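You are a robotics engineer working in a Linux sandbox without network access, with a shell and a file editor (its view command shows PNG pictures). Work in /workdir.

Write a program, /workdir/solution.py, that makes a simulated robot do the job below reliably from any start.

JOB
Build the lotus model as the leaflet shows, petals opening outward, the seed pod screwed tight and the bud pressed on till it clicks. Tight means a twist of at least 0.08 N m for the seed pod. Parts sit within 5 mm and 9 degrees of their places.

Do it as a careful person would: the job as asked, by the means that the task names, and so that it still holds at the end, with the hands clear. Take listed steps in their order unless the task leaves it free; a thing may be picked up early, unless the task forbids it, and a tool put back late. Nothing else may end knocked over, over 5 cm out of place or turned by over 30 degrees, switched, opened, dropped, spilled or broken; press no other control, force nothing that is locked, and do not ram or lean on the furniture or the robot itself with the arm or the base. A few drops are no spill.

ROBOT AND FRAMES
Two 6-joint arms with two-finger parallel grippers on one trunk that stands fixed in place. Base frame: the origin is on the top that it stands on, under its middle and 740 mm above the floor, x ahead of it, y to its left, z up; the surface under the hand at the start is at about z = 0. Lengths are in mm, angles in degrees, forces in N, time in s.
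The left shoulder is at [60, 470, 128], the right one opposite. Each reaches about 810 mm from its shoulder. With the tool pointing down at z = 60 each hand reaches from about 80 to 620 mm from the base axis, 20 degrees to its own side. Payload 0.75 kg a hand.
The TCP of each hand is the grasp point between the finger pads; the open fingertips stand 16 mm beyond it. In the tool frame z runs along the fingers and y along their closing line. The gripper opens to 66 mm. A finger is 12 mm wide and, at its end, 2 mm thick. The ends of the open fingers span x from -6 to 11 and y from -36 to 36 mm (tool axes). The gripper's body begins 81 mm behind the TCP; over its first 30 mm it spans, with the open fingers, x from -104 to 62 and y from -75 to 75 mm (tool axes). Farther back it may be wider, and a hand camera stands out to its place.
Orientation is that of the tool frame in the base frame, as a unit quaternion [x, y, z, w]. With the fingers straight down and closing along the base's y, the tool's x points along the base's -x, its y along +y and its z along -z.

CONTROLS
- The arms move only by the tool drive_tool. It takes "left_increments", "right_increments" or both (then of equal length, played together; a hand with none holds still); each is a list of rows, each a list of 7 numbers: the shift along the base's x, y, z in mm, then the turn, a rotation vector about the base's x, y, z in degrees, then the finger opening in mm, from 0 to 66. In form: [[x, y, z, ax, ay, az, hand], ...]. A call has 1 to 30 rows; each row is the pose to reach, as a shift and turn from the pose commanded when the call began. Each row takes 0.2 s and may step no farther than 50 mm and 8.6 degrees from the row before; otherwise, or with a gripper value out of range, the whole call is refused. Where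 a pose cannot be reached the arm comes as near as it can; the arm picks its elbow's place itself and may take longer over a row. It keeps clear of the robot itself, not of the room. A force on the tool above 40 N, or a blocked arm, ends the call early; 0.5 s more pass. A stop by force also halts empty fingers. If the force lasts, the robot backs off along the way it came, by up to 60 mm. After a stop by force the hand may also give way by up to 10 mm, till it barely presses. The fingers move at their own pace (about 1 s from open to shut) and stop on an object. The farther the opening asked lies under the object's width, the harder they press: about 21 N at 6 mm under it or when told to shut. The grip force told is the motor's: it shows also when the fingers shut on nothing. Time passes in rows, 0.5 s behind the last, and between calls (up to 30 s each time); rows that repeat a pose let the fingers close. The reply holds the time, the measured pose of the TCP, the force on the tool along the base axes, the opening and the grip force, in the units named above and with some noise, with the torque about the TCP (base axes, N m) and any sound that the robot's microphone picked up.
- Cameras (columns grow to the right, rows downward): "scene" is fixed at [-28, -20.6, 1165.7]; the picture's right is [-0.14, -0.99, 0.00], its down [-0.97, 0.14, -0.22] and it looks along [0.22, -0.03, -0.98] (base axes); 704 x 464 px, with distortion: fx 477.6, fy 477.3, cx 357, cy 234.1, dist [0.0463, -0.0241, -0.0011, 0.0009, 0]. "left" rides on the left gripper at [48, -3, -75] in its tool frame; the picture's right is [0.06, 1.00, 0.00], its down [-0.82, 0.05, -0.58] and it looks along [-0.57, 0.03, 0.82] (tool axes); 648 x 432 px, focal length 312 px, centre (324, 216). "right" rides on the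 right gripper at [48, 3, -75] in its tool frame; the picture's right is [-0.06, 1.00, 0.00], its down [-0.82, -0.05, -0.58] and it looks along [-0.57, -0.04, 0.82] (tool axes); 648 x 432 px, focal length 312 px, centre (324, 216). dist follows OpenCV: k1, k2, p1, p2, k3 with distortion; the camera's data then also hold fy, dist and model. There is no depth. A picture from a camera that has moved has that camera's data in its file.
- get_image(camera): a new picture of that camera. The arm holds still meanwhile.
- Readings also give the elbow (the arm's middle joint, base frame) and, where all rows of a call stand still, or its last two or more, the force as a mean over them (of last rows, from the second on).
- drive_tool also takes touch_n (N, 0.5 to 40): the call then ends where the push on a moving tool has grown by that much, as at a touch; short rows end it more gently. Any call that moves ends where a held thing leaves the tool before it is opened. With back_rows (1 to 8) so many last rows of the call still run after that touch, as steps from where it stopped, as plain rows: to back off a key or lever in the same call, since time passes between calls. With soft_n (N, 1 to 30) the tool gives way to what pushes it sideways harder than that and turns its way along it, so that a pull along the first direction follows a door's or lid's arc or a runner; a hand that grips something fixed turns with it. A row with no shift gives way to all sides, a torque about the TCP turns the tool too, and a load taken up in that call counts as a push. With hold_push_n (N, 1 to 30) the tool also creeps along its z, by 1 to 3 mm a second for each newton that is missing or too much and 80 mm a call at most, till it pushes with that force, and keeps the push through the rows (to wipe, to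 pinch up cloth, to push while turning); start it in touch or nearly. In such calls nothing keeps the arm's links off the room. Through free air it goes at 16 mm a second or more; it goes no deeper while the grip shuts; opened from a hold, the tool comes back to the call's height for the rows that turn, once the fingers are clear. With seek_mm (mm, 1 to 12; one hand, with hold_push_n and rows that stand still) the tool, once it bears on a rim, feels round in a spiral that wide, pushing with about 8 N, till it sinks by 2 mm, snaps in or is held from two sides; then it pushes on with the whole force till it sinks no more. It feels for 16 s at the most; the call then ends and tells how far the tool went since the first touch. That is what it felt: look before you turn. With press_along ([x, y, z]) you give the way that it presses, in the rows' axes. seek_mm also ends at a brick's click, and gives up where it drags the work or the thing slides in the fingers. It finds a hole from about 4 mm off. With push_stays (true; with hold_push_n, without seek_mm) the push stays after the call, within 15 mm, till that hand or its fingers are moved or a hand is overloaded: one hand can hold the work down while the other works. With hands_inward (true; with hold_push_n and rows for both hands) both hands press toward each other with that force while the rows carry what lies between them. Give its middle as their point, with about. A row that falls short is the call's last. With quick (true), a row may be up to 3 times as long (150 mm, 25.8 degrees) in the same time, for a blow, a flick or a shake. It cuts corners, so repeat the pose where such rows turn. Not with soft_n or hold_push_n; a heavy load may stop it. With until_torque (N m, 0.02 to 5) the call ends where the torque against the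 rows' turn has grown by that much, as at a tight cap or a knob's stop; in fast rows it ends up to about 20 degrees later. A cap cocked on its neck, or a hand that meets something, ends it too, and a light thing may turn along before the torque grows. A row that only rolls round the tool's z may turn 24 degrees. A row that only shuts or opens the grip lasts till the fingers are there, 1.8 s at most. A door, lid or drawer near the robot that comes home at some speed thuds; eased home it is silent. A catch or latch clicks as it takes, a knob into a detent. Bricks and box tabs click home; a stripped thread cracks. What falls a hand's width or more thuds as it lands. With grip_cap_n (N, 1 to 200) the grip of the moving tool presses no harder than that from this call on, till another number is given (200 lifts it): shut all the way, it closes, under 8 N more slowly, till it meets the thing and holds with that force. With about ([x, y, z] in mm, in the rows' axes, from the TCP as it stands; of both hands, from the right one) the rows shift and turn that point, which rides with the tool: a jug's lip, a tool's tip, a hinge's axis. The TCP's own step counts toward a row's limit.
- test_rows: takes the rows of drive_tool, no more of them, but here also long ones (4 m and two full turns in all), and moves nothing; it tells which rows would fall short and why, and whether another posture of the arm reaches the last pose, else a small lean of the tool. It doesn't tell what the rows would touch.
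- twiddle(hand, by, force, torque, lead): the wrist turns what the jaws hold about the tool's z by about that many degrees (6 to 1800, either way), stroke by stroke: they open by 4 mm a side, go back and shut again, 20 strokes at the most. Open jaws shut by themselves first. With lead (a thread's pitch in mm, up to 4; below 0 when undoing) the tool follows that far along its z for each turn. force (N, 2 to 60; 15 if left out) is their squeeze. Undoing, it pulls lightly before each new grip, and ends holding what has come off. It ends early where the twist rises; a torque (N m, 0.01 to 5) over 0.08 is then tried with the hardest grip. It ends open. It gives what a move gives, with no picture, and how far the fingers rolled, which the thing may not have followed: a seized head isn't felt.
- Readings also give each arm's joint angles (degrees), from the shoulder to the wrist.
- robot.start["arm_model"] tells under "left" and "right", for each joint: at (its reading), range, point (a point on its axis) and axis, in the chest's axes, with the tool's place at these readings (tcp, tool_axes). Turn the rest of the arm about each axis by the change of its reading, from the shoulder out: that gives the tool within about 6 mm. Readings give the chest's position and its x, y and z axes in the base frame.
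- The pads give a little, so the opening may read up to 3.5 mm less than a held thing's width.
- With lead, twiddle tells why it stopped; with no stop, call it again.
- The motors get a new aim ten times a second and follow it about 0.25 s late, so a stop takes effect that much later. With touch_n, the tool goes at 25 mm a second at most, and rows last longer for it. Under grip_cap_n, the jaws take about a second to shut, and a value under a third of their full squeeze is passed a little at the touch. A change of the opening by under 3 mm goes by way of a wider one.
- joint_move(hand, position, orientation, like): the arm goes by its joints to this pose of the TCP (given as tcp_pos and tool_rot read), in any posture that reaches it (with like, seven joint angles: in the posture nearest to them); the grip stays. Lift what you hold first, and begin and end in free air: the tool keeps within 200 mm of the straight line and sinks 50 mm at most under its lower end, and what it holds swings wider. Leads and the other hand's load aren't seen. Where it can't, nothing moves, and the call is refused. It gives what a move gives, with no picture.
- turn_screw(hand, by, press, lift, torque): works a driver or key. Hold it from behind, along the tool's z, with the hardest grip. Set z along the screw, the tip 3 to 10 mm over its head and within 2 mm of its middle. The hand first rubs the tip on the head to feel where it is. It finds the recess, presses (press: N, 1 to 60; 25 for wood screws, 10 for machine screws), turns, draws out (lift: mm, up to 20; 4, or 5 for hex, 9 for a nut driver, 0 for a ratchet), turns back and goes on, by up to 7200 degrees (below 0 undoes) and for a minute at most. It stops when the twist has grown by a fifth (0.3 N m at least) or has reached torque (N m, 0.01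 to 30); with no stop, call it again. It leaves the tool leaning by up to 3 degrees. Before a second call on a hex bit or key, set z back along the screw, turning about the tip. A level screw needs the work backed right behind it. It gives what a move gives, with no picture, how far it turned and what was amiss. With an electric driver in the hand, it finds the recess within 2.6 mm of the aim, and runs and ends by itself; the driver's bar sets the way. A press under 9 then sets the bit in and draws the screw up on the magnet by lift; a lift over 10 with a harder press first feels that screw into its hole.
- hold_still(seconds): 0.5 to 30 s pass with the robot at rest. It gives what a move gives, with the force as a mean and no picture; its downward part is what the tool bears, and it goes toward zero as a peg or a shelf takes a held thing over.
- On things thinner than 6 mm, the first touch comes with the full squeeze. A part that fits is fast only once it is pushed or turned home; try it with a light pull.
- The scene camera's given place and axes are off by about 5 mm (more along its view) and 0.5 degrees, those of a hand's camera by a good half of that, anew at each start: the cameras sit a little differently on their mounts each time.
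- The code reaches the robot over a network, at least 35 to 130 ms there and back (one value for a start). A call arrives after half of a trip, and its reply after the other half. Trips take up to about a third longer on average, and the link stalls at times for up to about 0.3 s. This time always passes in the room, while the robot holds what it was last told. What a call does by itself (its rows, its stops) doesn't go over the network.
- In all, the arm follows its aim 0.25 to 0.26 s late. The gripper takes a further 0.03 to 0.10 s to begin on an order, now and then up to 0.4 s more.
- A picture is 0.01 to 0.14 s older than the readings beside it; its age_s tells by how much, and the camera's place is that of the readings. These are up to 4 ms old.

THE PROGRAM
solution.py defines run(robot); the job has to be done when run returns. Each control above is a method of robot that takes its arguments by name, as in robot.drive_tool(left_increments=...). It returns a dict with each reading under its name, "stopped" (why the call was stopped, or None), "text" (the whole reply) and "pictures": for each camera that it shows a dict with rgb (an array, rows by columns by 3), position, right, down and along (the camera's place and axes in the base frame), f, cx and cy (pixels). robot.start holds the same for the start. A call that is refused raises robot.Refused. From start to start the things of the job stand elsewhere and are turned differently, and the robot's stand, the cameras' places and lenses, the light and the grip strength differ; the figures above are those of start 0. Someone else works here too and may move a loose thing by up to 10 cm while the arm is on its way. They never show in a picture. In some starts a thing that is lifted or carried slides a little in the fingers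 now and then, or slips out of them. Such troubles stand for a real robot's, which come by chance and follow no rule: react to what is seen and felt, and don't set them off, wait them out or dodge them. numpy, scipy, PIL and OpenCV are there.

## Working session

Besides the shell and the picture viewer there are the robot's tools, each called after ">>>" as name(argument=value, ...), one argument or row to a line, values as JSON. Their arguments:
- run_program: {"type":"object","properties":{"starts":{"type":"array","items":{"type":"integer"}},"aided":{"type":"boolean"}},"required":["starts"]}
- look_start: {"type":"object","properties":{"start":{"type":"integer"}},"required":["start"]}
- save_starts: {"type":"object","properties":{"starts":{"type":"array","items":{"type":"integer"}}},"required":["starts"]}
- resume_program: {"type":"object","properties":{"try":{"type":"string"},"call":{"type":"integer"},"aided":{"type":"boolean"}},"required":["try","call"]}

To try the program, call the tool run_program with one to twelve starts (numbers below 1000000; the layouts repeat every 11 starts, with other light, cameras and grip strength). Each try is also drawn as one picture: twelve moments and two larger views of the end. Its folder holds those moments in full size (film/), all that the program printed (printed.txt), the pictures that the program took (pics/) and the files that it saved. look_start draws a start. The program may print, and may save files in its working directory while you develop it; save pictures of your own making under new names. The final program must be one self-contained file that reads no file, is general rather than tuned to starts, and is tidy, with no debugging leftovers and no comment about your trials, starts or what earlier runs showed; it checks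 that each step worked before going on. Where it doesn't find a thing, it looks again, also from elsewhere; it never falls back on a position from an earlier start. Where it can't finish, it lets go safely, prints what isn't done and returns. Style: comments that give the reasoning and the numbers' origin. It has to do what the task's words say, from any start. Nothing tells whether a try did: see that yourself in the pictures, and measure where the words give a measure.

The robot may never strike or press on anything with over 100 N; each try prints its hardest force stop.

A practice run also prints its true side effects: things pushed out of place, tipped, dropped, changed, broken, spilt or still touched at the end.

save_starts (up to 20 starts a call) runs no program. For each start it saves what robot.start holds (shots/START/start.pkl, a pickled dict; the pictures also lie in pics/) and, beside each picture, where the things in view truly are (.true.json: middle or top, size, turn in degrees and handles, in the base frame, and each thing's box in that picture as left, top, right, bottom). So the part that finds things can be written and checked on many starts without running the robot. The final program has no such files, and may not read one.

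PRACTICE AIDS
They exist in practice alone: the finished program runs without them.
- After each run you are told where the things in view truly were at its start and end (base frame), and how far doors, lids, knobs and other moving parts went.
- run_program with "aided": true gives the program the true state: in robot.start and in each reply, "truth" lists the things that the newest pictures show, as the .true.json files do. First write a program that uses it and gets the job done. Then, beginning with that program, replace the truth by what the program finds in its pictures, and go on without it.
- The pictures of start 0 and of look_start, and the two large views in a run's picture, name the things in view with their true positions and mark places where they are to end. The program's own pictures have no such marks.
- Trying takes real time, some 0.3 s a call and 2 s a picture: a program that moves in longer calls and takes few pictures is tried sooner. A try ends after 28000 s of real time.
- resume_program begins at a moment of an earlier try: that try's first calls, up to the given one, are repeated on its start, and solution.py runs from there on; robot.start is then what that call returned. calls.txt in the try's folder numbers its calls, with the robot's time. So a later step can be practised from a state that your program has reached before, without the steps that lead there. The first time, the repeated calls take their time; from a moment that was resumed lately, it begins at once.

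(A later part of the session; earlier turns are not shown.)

```bash
cd /workdir && cat src/00_head.py src/10_geometry.py src/20_arm.py
```

```text
"""Builds the lotus model with two soft arms.

Lengths are in mm and angles in degrees.  A pose is a 4x4 matrix in the base frame.
"""
import itertools
import math

import cv2
import numpy as np
from scipy import sparse
from scipy.spatial import cKDTree
from scipy.spatial.transform import Rotation

cv2.setNumThreads(1)
RAD = math.pi / 180
HANDS = ("left", "right")
X, Y, Z = np.eye(3)


class Failed(Exception):
    """A step did not work; the caller looks again or gives the step up."""


# ---------------------------------------------------------------- geometry

def pose(at=(0, 0, 0), rot=None):
    out = np.eye(4)
    out[:3, 3] = at
    if rot is not None:
        out[:3, :3] = rot
    return out


def spin(vector):
    """Rotation matrix of a rotation vector in degrees."""
    return cv2.Rodrigues(np.asarray(vector, float) * RAD)[0]


def turn_of(rot):
    """Rotation vector, in degrees, of a rotation matrix."""
    return Rotation.from_matrix(rot).as_rotvec(degrees=True)


def turned(axis, angle):
    return pose(rot=spin(np.asarray(axis) * angle))


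def inverse(frame):
    return pose(-frame[:3, :3].T @ frame[:3, 3], frame[:3, :3].T)


def apply(frame, points):
    return np.asarray(points) @ frame[:3, :3].T + frame[:3, 3]


def shifted(frame, by):
    return pose(frame[:3, 3] + by, frame[:3, :3])


def nudged(frame, twist):
    """The frame shifted by twist[:3] and turned about its own origin by twist[3:] (base axes)."""
    return pose(frame[:3, 3] + twist[:3], spin(twist[3:]) @ frame[:3, :3])


def twist_between(start, end):
    return np.r_[end[:3, 3] - start[:3, 3], turn_of(end[:3, :3] @ start[:3, :3].T)]


def norm(vector):
    return float(np.linalg.norm(vector))


def unit(vector):
    return vector / np.maximum(np.linalg.norm(vector, axis=-1, keepdims=True), 1e-9)


def wrap(angle, period=360.0):
    return (angle + period / 2) % period - period / 2


def heading(vector):
    return math.degrees(math.atan2(vector[1], vector[0]))


def angle_between(a, b):
    return math.degrees(math.acos(np.clip(unit(a) @ unit(b), -1, 1)))


def flat(angle):
    """Level unit vector with this heading."""
    return np.array([math.cos(angle * RAD), math.sin(angle * RAD), 0.0])


def hand_pose(at, yaw, pitch=0.0, roll=0.0):
    """Tool pose whose camera looks along the heading yaw; pitch 0 has the fingers straight down."""
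    return pose(at, spin(Z * yaw) @ spin(Y * (180 - pitch)) @ spin(Z * roll))


# ---------------------------------------------------------------- the arms

# Link sizes, as robot.start["arm_model"] gives them: the upper arm is cranked forward.
CRANK, UPPER, FOREARM, HAND = 59.55, 300.0, 300.0, 199.75
# Joints are counted right-handed here; the left arm reads three of them mirrored.
READ_SIGNS = {"left": np.array([-1, 1, 1, -1, 1, -1]), "right": np.ones(6)}
READ_SLOTS = [0, 1, 3, 4, 5, 6]
# The arm model's ranges less a margin for sag and offsets; the elbow is kept from full stretch,
# where the arm sways for long.
LOWEST = np.array([-170, -98, 24, -168, -99, -168])
HIGHEST = np.array([170, 66, 172, 168, 121, 168])
# Half the width of each joint's friction band, and the scatter of a small move, in degrees.
FRICTION = np.array([0.12, 0.55, 0.3, 0.09, 0.19, 0.08])
SCATTER = np.array([0.09, 0.16, 0.12, 0.09, 0.11, 0.11])
ROW_MM, ROW_DEG = 42.0, 7.6       # a row may step 50 mm and 8.6 degrees; friction adds to it


def about_axis(index, angles):
    c, s = np.cos(angles * RAD), np.sin(angles * RAD)
    i, j = (index + 1) % 3, (index + 2) % 3
    out = np.zeros(np.shape(angles) + (3, 3))
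    out[..., index, index] = 1
    out[..., i, i] = out[..., j, j] = c
    out[..., j, i], out[..., i, j] = s, -s
    return out


def chain(shoulder, joints):
    """Tool poses, joint axes and points on those axes, for joint angles of shape (..., 6)."""
    joints = np.asarray(joints, float)
    rot = np.eye(3)
    at = np.broadcast_to(shoulder, joints.shape[:-1] + (3,))
    links = ((2, (0, 0, 0)), (1, (CRANK, 0, UPPER)), (1, (0, 0, FOREARM)),
             (2, (0, 0, 0)), (1, (0, 0, 0)), (2, (0, 0, HAND)))
    axes, points = [], []
    for k, (axis, link) in enumerate(links):
        rot = rot @ about_axis(axis, joints[..., k])
        axes.append(rot[..., axis])
        points.append(at)
        at = at + rot @ np.array(link, float)
    tool = np.zeros(joints.shape[:-1] + (4, 4))
    tool[..., :3, :3], tool[..., :3, 3], tool[..., 3, 3] = rot, at, 1
    return tool, np.stack(axes, -2), np.stack(points, -2)


def unchain(shoulder, tool, near=None):
    """Joint angles for a tool pose, the wrist on the branch next to `near`; None out of reach."""
    wrist = tool[:3, 3] - HAND * tool[:3, 2] - shoulder
    upper, crank = math.hypot(CRANK, UPPER), math.atan2(CRANK, UPPER)
    bend = (wrist @ wrist - upper ** 2 - FOREARM ** 2) / (2 * upper * FOREARM)
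    if abs(bend) > 1:
        return None
    bend = math.acos(bend)
    lean = (math.atan2(math.hypot(wrist[0], wrist[1]), wrist[2])
            - math.atan2(FOREARM * math.sin(bend), upper + FOREARM * math.cos(bend)))
    arm = [heading(wrist), (lean - crank) / RAD, (bend + crank) / RAD]
    rest = (spin(Z * arm[0]) @ spin(Y * (arm[1] + arm[2]))).T @ tool[:3, :3]
    hand = np.array([math.atan2(rest[1, 2], rest[0, 2]), math.acos(np.clip(rest[2, 2], -1, 1)),
                     math.atan2(rest[2, 1], -rest[2, 0])]) / RAD
    if near is not None:
        other = wrap(hand * [1, -1, 1] + [180, 0, 180])
        if abs(wrap(other[0] - near[3])) < abs(wrap(hand[0] - near[3])):
            hand = other
    return np.r_[arm, hand]


def within_range(joints):
    return joints is not None and bool(np.all(joints > LOWEST) and np.all(joints < HIGHEST))


class Arm:
    """One arm: where it truly is, and how to get it to a place in spite of friction.

    The readings are off by a fixed angle in each joint and a slight tilt of the arm's foot.
    Calibration fills in `offsets`, `foot` and `mount`; all poses in and out are then true ones.
    """

    def __init__(self, link, name):
        self.link, self.name = link, name
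        self.side = 1 if name == "left" else -1
        start = link.robot.start
        self.shoulder = np.add(start["arm_model"][name]["point"][1], start["chest position"]).round()
        self.offsets = np.zeros(6)
        self.foot = np.eye(4)
        self.mount = np.eye(4)             # correction to the camera's given place, in the tool frame
        self.gap = min(66.0, start[name + "_opening"])
        self.read(start)
        self.aim = self.joints - self.sag(self.joints)

    def read(self, reply):
        """The TCP's place is read finer than the joint angles, so the joints are fitted to it."""
        self.reply = reply
        coarse = np.array(reply[self.name + "_joint angles"])[READ_SLOTS] * READ_SIGNS[self.name]
        tool, axes, points = chain(self.shoulder, coarse)
        told = pose(reply[self.name + "_tcp_pos"], Rotation.from_quat(reply[self.name + "_tool_rot"]).as_matrix())
        weight = np.r_[[1 / 0.12] * 3, [1 / 0.06] * 3]
        jacobian = np.c_[np.cross(axes, tool[:3, 3] - points) * RAD, axes].T * weight[:, None]
        self.joints = coarse + np.linalg.solve(jacobian.T @ jacobian + np.eye(6) / 0.04 ** 2,
                                               jacobian.T @ (weight * twist_between(tool, told)))
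        self.opening = reply[self.name + "_opening"]
        self.force = np.array(reply[self.name + "_contact_force"])

    @property
    def tool(self):
        return self.tool_at(self.joints)

    def tool_at(self, joints):
        return self.foot @ chain(self.shoulder, joints + self.offsets)[0]

    def joints_for(self, tool, near=None):
        joints = unchain(self.shoulder, inverse(self.foot) @ tool, near)
        return None if joints is None else joints - self.offsets

    def reach(self, joints):
        """How far out the arm's weight hangs: 1 with the wrist 300 mm from the shoulder's axis."""
        lean, bend = joints[1] * RAD, (joints[1] + joints[2]) * RAD
        return (1.5 * (CRANK * math.cos(lean) + UPPER * math.sin(lean)) + FOREARM * math.sin(bend)) / 330

    def sag(self, joints):
        """Only the shoulder's sag changes enough with posture to matter."""
        return np.array([0, 0.7 * self.reach(joints), 0, 0, 0, 0])

    def friction(self, joints):
        return FRICTION + [0, 0.22 * abs(self.reach(joints)), 0, 0, 0, 0]

    def pull(self):
        """How far each motor's aim lies beyond its joint."""
        return self.aim + self.sag(self.joints) - self.joints

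    def forget_aim(self):
        """After a stop or a call that moves by itself, the aim is about where the arm is."""
        self.aim = self.joints - self.sag(self.joints)

    def aims_along(self, path, gain=6.0):
        """Aims that lead each joint by its friction band in the direction in which it has to move."""
        band = self.friction(self.joints)
        pull, before, aims = np.clip(self.pull(), -band, band), self.joints, []
        for joints in path:
            band = self.friction(joints)
            pull = np.clip(pull + gain * (joints - before), -band, band)
            aims.append(joints + pull - self.sag(joints))
            before = joints
        return aims

    def rows(self, aims):
        """drive_tool rows for these aims, with more rows put in where a step is too long."""
        fine, before = [], self.aim
        for aim in aims:
            step = twist_between(*chain(self.shoulder, [before, aim])[0])
            count = max(1, math.ceil(max(norm(step[:3]) / 48, norm(step[3:]) / 8.3)))
            fine += [before + (aim - before) * k / count for k in range(1, count + 1)]
            before = aim
        return fine

    def paced(self, path, speed=1.0):
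        """Resamples a path of joint angles into rows that speed up and slow down gently."""
        path = np.vstack([self.joints, *path])
        dense = np.vstack([np.linspace(a, b, 2 + int(np.abs(b - a).max() / 2))[1:] for a, b in zip(path, path[1:])])
        dense = np.vstack([path[:1], dense])
        tools = chain(self.shoulder, dense)[0]
        turns = Rotation.from_matrix(tools[1:, :3, :3] @ tools[:-1, :3, :3].transpose(0, 2, 1)).magnitude() / RAD
        steps = np.max([np.linalg.norm(np.diff(tools[:, :3, 3], axis=0), axis=1) / ROW_MM, turns / ROW_DEG,
                        np.abs(np.diff(dense, axis=0)).max(1) / 10], axis=0) / speed
        along = np.r_[0, np.cumsum(steps + 1e-9)]
        count = math.ceil(along[-1] + 1.5)
        pace = np.minimum(np.minimum(np.arange(count) + 1, count - np.arange(count)) * 0.45 - 0.2, 1)
        while pace.sum() < along[-1]:
            pace = np.insert(pace, len(pace) // 2, 1)
        stops = np.cumsum(pace) / pace.sum() * along[-1]
        return list(np.stack([np.interp(stops, along, dense[:, k]) for k in range(6)], 1))

    def line(self, start, end, step=12.0):
        """Joint angles along a straight move of the TCP from the joints `start`; None if out of range."""
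        first = self.tool_at(start)
        twist = twist_between(first, end)
        count = 1 + int(max(norm(twist[:3]) / step, norm(twist[3:]) / 6))
        path = [start]
        for k in range(1, count + 1):
            joints = self.joints_for(nudged(first, twist * k / count), path[-1])
            if not within_range(joints) or np.abs(joints - path[-1]).max() > 35:
                return None
            path.append(joints)
        return path[1:]

    def follow(self, path, speed=1.0, rest=0, **options):
        aims = self.aims_along(self.paced(path, speed))
        return self.link.drive({self: aims + aims[-1:] * rest}, **options)

    def slide_to(self, tool, speed=0.5, **options):
        path = self.line(self.joints, tool)
        if path is None:
            raise Failed("the %s arm can't reach that far" % self.name)
        return self.follow(path, speed, **options)

    def settle(self, goal, point=(0, 0, 0), slack=(0.3, 0.3, 0.8, 0.7), tries=8):
        """Trims the pose till `point` (tool frame) is within the slack: x, y, z in mm and degrees.

        Every joint that moves lands a little off, so each round moves only the set of joints that
        promises the smallest error, which mostly leaves the stiff-running shoulder alone.
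        """
        weight = 1 / np.r_[slack[:3], [slack[3]] * 3]
        for attempt in range(tries + 1):
            tool = self.tool
            error = weight * twist_between(tool @ pose(point), goal @ pose(point))
            if max(norm(error[:2]), abs(error[2]), norm(error[3:])) < 1:
                return True
            if attempt == tries:
                return False
            _, axes, points = chain(self.shoulder, self.joints + self.offsets)
            jacobian = np.c_[np.cross(axes, apply(tool, point) - points) * RAD, axes].T * weight[:, None]
            noise = ((jacobian * SCATTER) ** 2).sum(0)
            best, least = None, np.inf
            for chosen in itertools.product((False, True), repeat=6):
                chosen = np.array(chosen)
                if chosen.any():
                    part = jacobian[:, chosen]
                    step = np.linalg.solve(part.T @ part + 0.05 * np.eye(chosen.sum()), part.T @ error)
                    cost = norm(error - part @ step) ** 2 + 0.5 * noise[chosen].sum()
                    if cost < least:
                        best, least = np.zeros(6), cost
                        best[chosen] = step
            aim = self.aims_along([self.joints + best], gain=12.0)[0]
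            self.link.drive({self: [(self.aim + aim) / 2, aim]})

    def grip(self, gap, **options):
        """Moves only the fingers; such a row lasts till they are there."""
        self.gap = float(np.clip(gap, 0, 66))
        return self.link.drive({self: [self.aim] * 2}, free=False, **options)


class Link:
    """The calls to the robot; keeps both arms' readings and aims up to date."""

    def __init__(self, robot):
        self.robot = robot
        self.arms = [Arm(self, name) for name in HANDS]

    def call(self, control, **arguments):
        reply = getattr(self.robot, control)(**arguments)
        for arm in self.arms:
            arm.read(reply)
        return reply

    def drive(self, moves, free=True, **options):
        """Plays aims, given per arm.  `free`: nothing is touched, so no joint lags beyond its friction."""
        moves = {arm: arm.rows(aims) for arm, aims in moves.items()}
        count = max(len(aims) for aims in moves.values())
        per_call = math.ceil(count / math.ceil(count / 21))     # 21 rows turn less than half a turn
        for first in range(0, count, per_call):
            arguments = {}
            for arm, aims in moves.items():
                aims = (aims + aims[-1:] * count)[first:min(first + per_call, count)]
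                tools = chain(arm.shoulder, [arm.aim] + aims)[0]
                arguments[arm.name + "_increments"] = [[*twist_between(tools[0], tool).tolist(), arm.gap]
                                                       for tool in tools[1:]]
                arm.aim = aims[-1]
            reply = self.call("drive_tool", **arguments, **options)
            cut = reply["stopped"] or any("out of reach" in key for key in reply)
            for arm in moves:
                if cut or "hold_push_n" in options:
                    arm.forget_aim()
                elif free:
                    band = arm.friction(arm.joints)
                    arm.aim = arm.aim + np.clip(arm.pull(), -band, band) - arm.pull()
            if cut:
                return dict(reply, stopped=reply["stopped"] or "out of reach")
        return reply

    def look(self, arm):
        return View(arm, self.robot.get_image(camera=arm.name)["pictures"][arm.name])
```

```bash
cd /workdir && cat src/30_calib.py src/40_shape.py src/45_parts.py
```

```text
# ---------------------------------------------------------------- pictures and calibration

class View:
    """A hand camera's picture.  Its true pose follows the arm's calibration."""

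    def __init__(self, arm, picture):
        self.arm, self.joints, self.opening = arm, arm.joints.copy(), arm.opening
        self.rgb = np.ascontiguousarray(picture["rgb"], np.uint8)
        axes = np.array([picture["right"], picture["down"], picture["along"]], float).T
        self.told = pose(picture["position"], Rotation.from_matrix(axes).as_matrix())
        self.f = picture["f"]
        self.centre = np.array([picture["cx"], picture["cy"]]) - 0.5      # pixel centres lie on whole numbers
        self.locate()

    def locate(self):
        self.tool = self.arm.tool_at(self.joints)
        in_tool = inverse(chain(self.arm.shoulder, self.joints)[0]) @ self.told
        mount = self.arm.mount
        self.camera = self.tool @ pose(in_tool[:3, 3] + mount[:3, 3], mount[:3, :3] @ in_tool[:3, :3])

    def project(self, points):
        local = (np.asarray(points) - self.camera[:3, 3]) @ self.camera[:3, :3]
        depth = np.maximum(local[..., 2:], 1e-3)
        return self.f * local[..., :2] / depth + self.centre

    def rays(self, pixels):
        pixels = np.asarray(pixels, float)
        local = np.concatenate([(pixels - self.centre) / self.f, np.ones(pixels.shape[:-1] + (1,))], -1)
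        return unit(local @ self.camera[:3, :3].T)

    def at_height(self, pixels, z):
        rays, eye = self.rays(pixels), self.camera[:3, 3]
        return eye + rays * ((z - eye[2]) / np.minimum(rays[..., 2:], -1e-3))


def feature_tracks(views):
    """SIFT features followed through the views, as (view index, track index, pixel) arrays."""
    sift = cv2.SIFT_create(800, contrastThreshold=0.025, enable_precise_upscale=True)
    found = []
    for view in views:
        same = np.array([other.rgb.max(2) for other in views if other.arm is view.arm])
        fingers = cv2.dilate((np.percentile(same, 75, axis=0) < 85).astype(np.uint8), np.ones((11, 11), np.uint8))
        keys, codes = sift.detectAndCompute(cv2.cvtColor(view.rgb, cv2.COLOR_RGB2GRAY), 1 - fingers)
        codes = np.zeros((0, 128), np.float32) if codes is None else np.sqrt(codes / codes.sum(1, keepdims=True))
        found.append((np.array([key.pt for key in keys]).reshape(-1, 2), codes))
    parent = {}

    def root(node):
        while parent.setdefault(node, node) != node:
            parent[node] = parent[parent[node]]
            node = parent[node]
        return node

    for i, j in itertools.combinations(range(len(views)), 2):
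        (pixels_i, codes_i), (pixels_j, codes_j) = found[i], found[j]
        if min(len(codes_i), len(codes_j)) < 20:
            continue
        distance = 2 - 2 * codes_i @ codes_j.T
        rows, nearest = np.arange(len(codes_i)), distance.argmin(1)
        best = distance[rows, nearest]
        mutual = distance.argmin(0)[nearest] == rows
        distance[rows, nearest] = 9
        a = rows[mutual & (best < 0.55 * distance.min(1))]
        b = nearest[a]
        # The readings are good to some degrees, which rules out gross mismatches.
        ray_a, ray_b = views[i].rays(pixels_i[a]), views[j].rays(pixels_j[b])
        line = views[j].camera[:3, 3] - views[i].camera[:3, 3]
        plausible = np.abs(unit(np.cross(ray_a, ray_b)) @ line) < 55
        a, b = a[plausible], b[plausible]
        if len(a) < 16:
            continue
        _, inliers = cv2.findFundamentalMat(pixels_i[a], pixels_j[b], cv2.FM_RANSAC, 1.0, 0.99, 300)
        if inliers is not None and inliers.sum() >= 12:
            for m, n in zip(a[inliers.ravel() > 0], b[inliers.ravel() > 0]):
                parent[root((i, m))] = root((j, n))
    groups = {}
    for node in list(parent):
        groups.setdefault(root(node), []).append(node)
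    tracks = []
    for nodes in groups.values():
        seen = [i for i, _ in nodes]
        nodes = [(i, m) for i, m in nodes if seen.count(i) == 1]
        if len(nodes) >= 3:
            tracks.append(nodes)
    if len(tracks) < 80:
        raise Failed("too few features to calibrate on")
    return (np.array([i for nodes in tracks for i, _ in nodes]),
            np.array([k for k, nodes in enumerate(tracks) for _ in nodes]),
            np.array([found[i][0][m] for nodes in tracks for i, m in nodes]))


def crossing(eyes, rays, track, weight):
    """The point nearest to each track's rays, and how well they fix it."""
    across = (np.eye(3) - rays[:, :, None] * rays[:, None, :]) * weight[:, None, None]
    normal, target = np.zeros((track.max() + 1, 3, 3)), np.zeros((track.max() + 1, 3))
    np.add.at(normal, track, across)
    np.add.at(target, track, np.einsum("nij,nj->ni", across, eyes))
    return np.linalg.solve(normal + 1e-9 * np.eye(3), target[..., None])[..., 0], np.linalg.eigvalsh(normal)[:, 0]


# Expected size of an arm's errors: six joint offsets, the foot's shift and tilt, the camera's shift and turn.
ARM_SPREAD = np.r_[0.8, 0.8, 0.8, 2, 2, 3, [0.5] * 3, 0.4, 0.4, [2.5] * 3, [0.3] * 3]
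VIEW_SPREAD = np.r_[[0.18] * 3, [0.03] * 3]      # what is left over in a single view


def arm_effects(view):
    """How the camera's pose (shift, turn) changes with each of the arm's errors."""
    arm, eye = view.arm, view.camera[:3, 3]
    _, axes, points = chain(arm.shoulder, view.joints + arm.offsets)
    tool_axes, none = view.tool[:3, :3].T, np.zeros((3, 3))
    tilt = np.eye(3)[:2]
    return np.vstack([np.c_[np.cross(axes, eye - points) * RAD, axes], np.c_[np.eye(3), none],
                      np.c_[np.cross(tilt, eye - arm.shoulder) * RAD, tilt],
                      np.c_[tool_axes, none], np.c_[none, tool_axes]]).T


def calibrate(arms, views):
    """Bundle adjustment in which the cameras' poses hang on the arms' errors.  Returns the 3D features."""
    which, track, pixels = feature_tracks(views)
    count, size = len(views), len(ARM_SPREAD)
    errors, leftover = np.zeros(2 * size), np.zeros((count, 6))
    f, centre = views[0].f, views[0].centre
    for tolerance in (25, 12, 6, 3, 2, 1.2, 0.8, 0.6, 0.5, 0.5):
        cameras = np.array([nudged(view.camera, rest) for view, rest in zip(views, leftover)])
        eyes, axes = cameras[which, :3, 3], cameras[which, :3, :3]
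        rays = unit(np.einsum("nij,nj->ni", axes, np.c_[(pixels - centre) / f, np.ones(len(pixels))]))
        good = np.ones(len(track), bool)
        for _ in range(2):
            points, firmness = crossing(eyes, rays, track, good + 1e-3)
            offset = points[track] - eyes
            local = np.einsum("nij,ni->nj", axes, offset)
            depth = np.maximum(local[:, 2:], 1)
            miss = f * local[:, :2] / depth + centre - pixels
            good = (firmness[track] > 0.03) & (depth[:, 0] > 60) & (np.linalg.norm(miss, axis=1) < 5 * tolerance)
        good &= np.bincount(track, good)[track] >= 3
        weight = good / 0.35 / np.sqrt(1 + (miss ** 2).sum(1) / tolerance ** 2) / max(1, tolerance / 2)
        lens = np.zeros((len(miss), 2, 3))
        lens[:, 0, 0] = lens[:, 1, 1] = f / depth[:, 0]
        lens[:, :, 2] = -f * local[:, :2] / depth ** 2
        by_point = np.einsum("nab,ncb->nac", lens, axes) * weight[:, None, None]
        by_camera = np.concatenate([-by_point, np.cross(by_point, offset[:, None]) * RAD], 2)
        rows, shape = np.arange(len(miss) + 1), 2 * len(miss)
        cam = sparse.bsr_matrix((by_camera, which, rows), shape=(shape, 6 * count)).tocsr()
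        pnt = sparse.bsr_matrix((by_point, track, rows), shape=(shape, 3 * len(points))).tocsr()
        blocks = np.tile(1e-6 * np.eye(3), (len(points), 1, 1))
        np.add.at(blocks, track, by_point.transpose(0, 2, 1) @ by_point)
        loose = sparse.bsr_matrix((np.linalg.inv(blocks), np.arange(len(points)), np.arange(len(points) + 1)))
        residual, mixed = (miss * weight[:, None]).ravel(), cam.T @ pnt
        normal = (cam.T @ cam - mixed @ loose @ mixed.T).toarray()          # the features are solved out
        slope = cam.T @ residual - mixed @ (loose @ (pnt.T @ residual))
        effects = np.zeros((count, 6, 2 * size))
        for k, view in enumerate(views):
            first = arms.index(view.arm) * size
            effects[k, :, first:first + size] = arm_effects(view)
        effects = np.c_[effects.reshape(6 * count, -1), np.eye(6 * count)]
        prior = 1 / np.r_[ARM_SPREAD, ARM_SPREAD, np.tile(VIEW_SPREAD, count)] ** 2
        step = -np.linalg.solve(effects.T @ normal @ effects + np.diag(prior),
                                effects.T @ slope + prior * np.r_[errors, leftover.ravel()])
        errors += step[:2 * size]
        leftover += step[2 * size:].reshape(-1, 6)
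        for arm, own in zip(arms, errors.reshape(2, -1)):
            arm.offsets = own[:6].copy()
            arm.foot = pose(arm.shoulder + own[6:9], spin([*own[9:11], 0])) @ pose(-arm.shoulder)
            arm.mount = pose(own[11:14], spin(own[14:]))
        for view in views:
            view.locate()
    if np.median(np.linalg.norm(miss[good], axis=1)) > 0.6 or good.sum() < 300:
        raise Failed("the calibration does not fit the pictures")
    DEBUG('calib', errors=errors.reshape(2, -1), leftover=leftover.std(0), n=int(good.sum()), px=float(np.median(np.linalg.norm(miss[good], axis=1))), per=np.bincount(which, good).astype(int))
    return points[(np.bincount(track, good) >= 3) & (firmness > 0.1)]


# The survey, for the left arm and mirrored for the right: TCP, yaw, pitch, roll.  The views cover the
# table twice over and turn every wrist joint well, with the leaflet's print in most of them.
SURVEY = [((340, 470, 290), 0, -16, 0), ((430, 450, 270), 40, 12, 0), ((410, 420, 300), -30, 15, 15),
          ((470, 340, 270), -115, 5, 0), ((300, 330, 250), -55, 22, -20), ((270, 230, 250), 65, -5, 0),
          ((140, 230, 290), -5, -12, 0), ((260, 250, 300), -12, -4, 0), ((380, 200, 290), -12, 8, 0),
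          ((360, 130, 240), -80, -3, 0), ((300, 60, 240), 30, 10, 0), ((240, 20, 240), 0, -3, 0),
          ((210, 150, 250), -90, 0, 0), ((250, 130, 230), -15, 40, 25), ((340, 130, 230), -30, 25, -25)]
HOME = ((300, 460, 300), 0, 0, 0)


def mirrored(arm, at, yaw, pitch, roll):
    return hand_pose(np.multiply(at, [1, arm.side, 1]), yaw * arm.side, pitch, roll * arm.side)


def survey(link):
    """Each arm in turn photographs its half of the table, while the other waits at its side."""
    moves = {}
    for arm in link.arms:
        home = arm.joints_for(mirrored(arm, *HOME))
        drawn_in = np.r_[arm.joints[0], home[1:5], arm.joints[5]]       # up and back before it swings
        moves[arm] = arm.aims_along(arm.paced([drawn_in, home]))
    link.drive(moves)
    views = []
    for arm in link.arms:
        for place in SURVEY:
            arm.follow([arm.joints_for(mirrored(arm, *place))], rest=2)
            views.append(link.look(arm))
        arm.follow([arm.joints_for(mirrored(arm, *HOME))])
    return views



# ---------------------------------------------------------------- shapes and their outlines

def lathe(profile, sides=32, at=(0, 0), squash=1.0):
    """Rings of a turned piece, from its (radius, height) profile, bottom first."""
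    radius, height = np.array(profile, float).T
    around = np.arange(sides) * 2 * math.pi / sides
    return np.stack([at[0] + np.outer(radius, np.cos(around)), at[1] + squash * np.outer(radius, np.sin(around)),
                     np.outer(height, np.ones(sides))], -1)


def prism(levels):
    """Rings of a piece whose cuts are rectangles, given as (z, x from, x to, y from, y to), bottom first."""
    rings = np.array([[(x1, y0, z), (x1, y1, z), (x0, y1, z), (x0, y0, z)] for z, x0, x1, y0, y1 in levels], float)
    return capped(rings)


def capped(rings):
    return np.concatenate([rings[:1] * 0 + rings[0].mean(0), rings, rings[-1:] * 0 + rings[-1].mean(0)])


class Shape:
    """A part's surface as stacks of rings, with the outlines of its holes as marks."""

    def __init__(self, pieces, marks=(), back=None):
        self.pieces, self.marks = pieces, [np.asarray(mark, float) for mark in marks]
        corners, ends, sides, first = [], [], [], 0
        for rings in pieces:
            after = np.roll(rings, -1, 1)
            corners.append(np.stack([rings[:-1], after[:-1], after[1:], rings[1:]], 2).reshape(-1, 4, 3))
            face = first + np.arange(len(corners[-1])).reshape(len(rings) - 1, -1)
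            first += face.size
            ends += [np.stack([rings[1:-1], after[1:-1]], 2), np.stack([rings[:-1], rings[1:]], 2)]
            sides += [np.stack([face[:-1], face[1:]], 2), np.stack([np.roll(face, 1, 1), face], 2)]
        self.corners = np.concatenate(corners)
        self.middles = self.corners.mean(1)
        self.normals = unit(np.cross(self.corners[:, 2] - self.corners[:, 0], self.corners[:, 3] - self.corners[:, 1]))
        self.ends = np.concatenate([part.reshape(-1, 2, 3) for part in ends])
        self.sides = np.concatenate([part.reshape(-1, 2) for part in sides])
        self.bisectors = unit(self.normals[self.sides].sum(1))
        self.sharp = np.einsum("ni,ni->n", *self.normals[self.sides.T]) < 0.5
        # On a thin part the edges of the back face hardly show beside the rim, so they are left out.
        area = np.linalg.norm(np.cross(*(self.corners[:, 2:] - self.corners[:, :2]).transpose(1, 0, 2)), axis=1)
        self.sides = np.take_along_axis(self.sides, np.argsort(area[self.sides], 1), 1)
        self.faint = self.sharp & (self.normals[self.sides[:, 1]] @ (np.zeros(3) if back is None else back) > 0.3)
        self.centre = (self.corners.min((0, 1)) + self.corners.max((0, 1))) / 2
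        self.radius = np.linalg.norm(self.corners - self.centre, axis=2).max()

    def facing(self, eye):
        return np.einsum("ni,ni->n", self.normals, eye - self.middles) > 0

    def hides(self, eye, points):
        """Which of the points lie behind this shape, seen from the eye (all in the shape's frame)."""
        quads = self.corners[self.facing(eye)] - eye
        rays, hidden = (points - eye).astype(np.float32), np.zeros(len(points), bool)
        for a, b, c in ((quads[:, 0], quads[:, 1], quads[:, 2]), (quads[:, 0], quads[:, 2], quads[:, 3])):
            walls = np.stack([np.cross(b, a), np.cross(c, b), np.cross(a, c)]).astype(np.float32)
            volume = np.einsum("ni,ni->n", walls[0], c)
            share = rays @ walls.transpose(0, 2, 1)
            hidden |= ((share.min(0) >= 0) & (share.sum(0) > volume) & (volume > 1e-3)).any(1)
        return hidden

    def outline(self, eye, spacing):
        """Points on the lines that show from the eye, each with the direction that leads off the part.

        Their kind is 0 for the contour, 1 for a sharp edge within it and 2 for the rim of a hole.
        """
        front = self.facing(eye)[self.sides]
        chosen = ((front[:, 0] != front[:, 1]) | (self.sharp & front[:, 0])) & ~(self.faint & front[:, 0])
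        ends, outward, kind = [self.ends[chosen]], [self.bisectors[chosen]], [front[chosen].all(1).astype(int)]
        for mark in self.marks:
            if unit(eye - mark[0])[2] > 0.25:
                ends.append(np.stack([mark, np.roll(mark, -1, 0)], 1))
                outward.append(mark.mean(0) - ends[-1].mean(1))
                kind.append(np.full(len(mark), 2))
        ends, outward, kind = np.concatenate(ends), np.concatenate(outward), np.concatenate(kind)
        across = np.cross(ends[:, 1] - ends[:, 0], unit(ends.mean(1) - eye))
        length = np.linalg.norm(across, axis=1)
        along = np.cumsum(length)
        stops = np.arange(spacing / 2, along[-1], spacing)
        edge = np.searchsorted(along, stops)
        share = ((along[edge] - stops) / length[edge])[:, None]
        points = ends[edge, 0] * share + ends[edge, 1] * (1 - share)
        across = unit(across[edge])
        across *= np.sign(np.einsum("ni,ni->n", across, outward[edge]))[:, None]
        shown = ~self.hides(eye, points + 0.35 * across + 1.5 * unit(eye - points))
        return points[shown], across[shown], kind[edge][shown]

    def skin(self, spacing):
        """Points all over the surface, about that far apart, and their normals."""
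        points, normals = [], []
        for quad, normal in zip(self.corners, self.normals):
            a, b = (np.linspace(0, 1, 2 + int(max(norm(quad[i] - quad[j]), norm(quad[k] - quad[m])) * 2 / spacing))
                    for i, j, k, m in ((0, 1, 2, 3), (0, 3, 1, 2)))
            a, b = a[:, None, None], b[None, :, None]
            points.append(((quad[0] * (1 - a) + quad[1] * a) * (1 - b) + (quad[3] * (1 - a) + quad[2] * a) * b).reshape(-1, 3))
            normals.append(np.tile(normal, (len(points[-1]), 1)))
        points, normals = np.concatenate(points), np.concatenate(normals)
        kept = np.unique(np.round(points / spacing), axis=0, return_index=True)[1]
        return points[kept], normals[kept]


# ---------------------------------------------------------------- the parts
# All sizes are measured on the parts in close pictures.  A part's origin is the middle of its foot,
# and its z points up when it sits in the model.

def circle(at, radius, sides, z):
    return lathe([(radius, z)], sides, at)[0]


def slot_frame(radius, angle):
    return turned(Z, angle) @ pose((radius, 0, HUB_TOP))


BASE_TOP = 26.0
HOLES = {"stem": (-30.0, 12.0), "leaf": (33.8, -45.8), "stalk": (79.0, 24.0)}
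HUB_TOP, POST_TOP, STUD_TOP, STALK_SHOULDER, STALK_TOP = 93.6, 107.7, 115.6, 135.0, 143.0
SLOTS = {"large": [slot_frame(27.53, 30 + 60 * k) for k in range(6)],
         "small": [slot_frame(17.82, 60 * k) for k in range(6)]}
SLOT_MOUTH = np.array([(2.72, -5.22, 0), (2.72, 5.22, 0), (-2.72, 5.22, 0), (-2.72, -5.22, 0)])


class Blade:
    """A petal: a cupped blade on a flat tab.  The blade leans toward +x, its hollow side facing -x."""
    STATIONS = np.array([0, .1, .2, .3, .4, .5, .6, .7, .8, .88, .95, 1])
    THICK, TAB_THICK, TAB_WIDE = 2.4, 3.4, 8.85

    def __init__(self, tab, knee, length, lean, cup, half_widths):
        self.tab, self.cup, self.half_widths = tab, cup, half_widths
        self.share = np.linspace(0, 1, 101)
        self.lean = np.polyval(lean, self.share - 0.5) * RAD
        steps = np.stack([np.sin(self.lean), 0 * self.lean, np.cos(self.lean)], 1) * length / 100
        self.spine = [knee[0], 0, knee[1]] + np.cumsum(steps, 0) - steps

    def cut(self, share, across):
        """Points of the hollow face at this share of the length (across: -1 to 1), and its normal there."""
        k = int(round(share * 100))
        normal = np.array([-math.cos(self.lean[k]), 0, math.sin(self.lean[k])])
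        y = np.asarray(across, float) * np.interp(share, self.STATIONS, self.half_widths)
        return self.spine[k] + np.outer(y, Y) + np.outer(np.polyval(self.cup, share - 0.5) * y ** 2, normal), normal

    def shape(self):
        cuts = [self.cut(share, np.linspace(-1, 1, 7)) for share in self.STATIONS]
        rings = np.array([np.vstack([face - normal * self.THICK, face[::-1]]) for face, normal in cuts])
        tab = [(z, -self.TAB_THICK / 2, self.TAB_THICK / 2, -self.TAB_WIDE / 2, self.TAB_WIDE / 2) for z in (0, self.tab)]
        return Shape([prism(tab), capped(rings)], back=X)


BLADES = {"large": Blade(15.7, (-1.26, 15.3), 78.2, (-11.7, -33.8, 54.5), (0.0021, 0.0142),
                         (4.8, 10.35, 15.5, 20.1, 23.5, 25.25, 24.95, 22.35, 17.6, 12.2, 6.2, 0.3)),
          "small": Blade(16.2, (-0.96, 15.5), 65.3, (-9.9, -30.1, 25.9), (0.0013, 0.0145),
                         (5.3, 8.35, 11.3, 13.9, 15.8, 16.65, 16.3, 14.55, 11.45, 7.95, 4.1, 0.3))}

SHAPES = {
    "base": Shape([lathe([(0, 0), (100, 0), (100, 23.6), (97.6, BASE_TOP), (0, BASE_TOP)], 64, squash=0.76)],
                  [circle(HOLES["stem"], 9.76, 6, BASE_TOP), circle(HOLES["leaf"], 5.5, 16, BASE_TOP),
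                   circle(HOLES["stalk"], 6.7, 16, BASE_TOP)]),
    "leaf": Shape([lathe([(0, 0), (3.9, 0), (3.9, 43), (44.4, 49.2), (44.4, 50.9), (8.66, 46.5), (8.66, 58.1),
                          (7.5, 61.6), (4.3, 65.1), (0, 66.2)], 40)], back=-Z),
    "stem": Shape([lathe([(0, 0), (7.9, 0), (7.9, 21.8), (0, 21.8)], 6),
                   lathe([(6.2, 21.8), (6.2, 79.6), (29.3, 79.6), (32.9, 83.2), (32.9, 92.7), (31.9, HUB_TOP), (7.9, HUB_TOP),
                          (7.9, 106.7), (6.9, POST_TOP), (2.75, POST_TOP), (2.75, 114.8), (1.9, STUD_TOP), (0, STUD_TOP)], 40)],
                  [apply(slot, SLOT_MOUTH) for slots in SLOTS.values() for slot in slots]),
    "ring": Shape([lathe([(8.4, 0), (12.2, 0), (12.2, 12.3), (17.8, 23.7), (15.8, 23.7), (11.7, 14.3), (8.4, 14.3), (8.4, 0)], 24)]),
    "pod": Shape([lathe([(0, 0), (9.65, 0), (9.65, 8), (15.85, 20.8), (15.85, 30.6), (14.75, 31.7), (0, 31.7)], 24)]),
    "stalk": Shape([lathe([(0, 0), (4.9, 0), (4.9, STALK_SHOULDER), (2.95, STALK_SHOULDER), (2.95, 142), (1.95, STALK_TOP),
                           (0, STALK_TOP)], 16)]),
    "bud": Shape([lathe([(0, 0), (8.45, 0), (8.45, 9.1), (14, 15.1), (16.6, 25.5), (16.5, 32), (14.6, 38.1), (12.5, 44.1),
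                         (8.7, 50.1), (5.1, 55.1), (0, 60.4)], 24)]),
    "large": BLADES["large"].shape(), "small": BLADES["small"].shape()}


def fingers(opening):
    """The two fingers in the tool frame: they taper to 10 x 1.7 mm, and their pads toe in by 5 degrees."""
    levels = [(z, -2 - 0.32 * (16 - z), 8.2 + 0.28 * (16 - z), opening / 2 + 0.09 * (16 - z), opening / 2 + 0.09 * (16 - z) + thick)
              for z, thick in ((-66, 24), (-52, 21), (-30, 17.5), (-8, 10), (16, 1.7))]
    rings = prism(levels)
    return Shape([rings, (rings * [1, -1, 1])[:, ::-1]])
```

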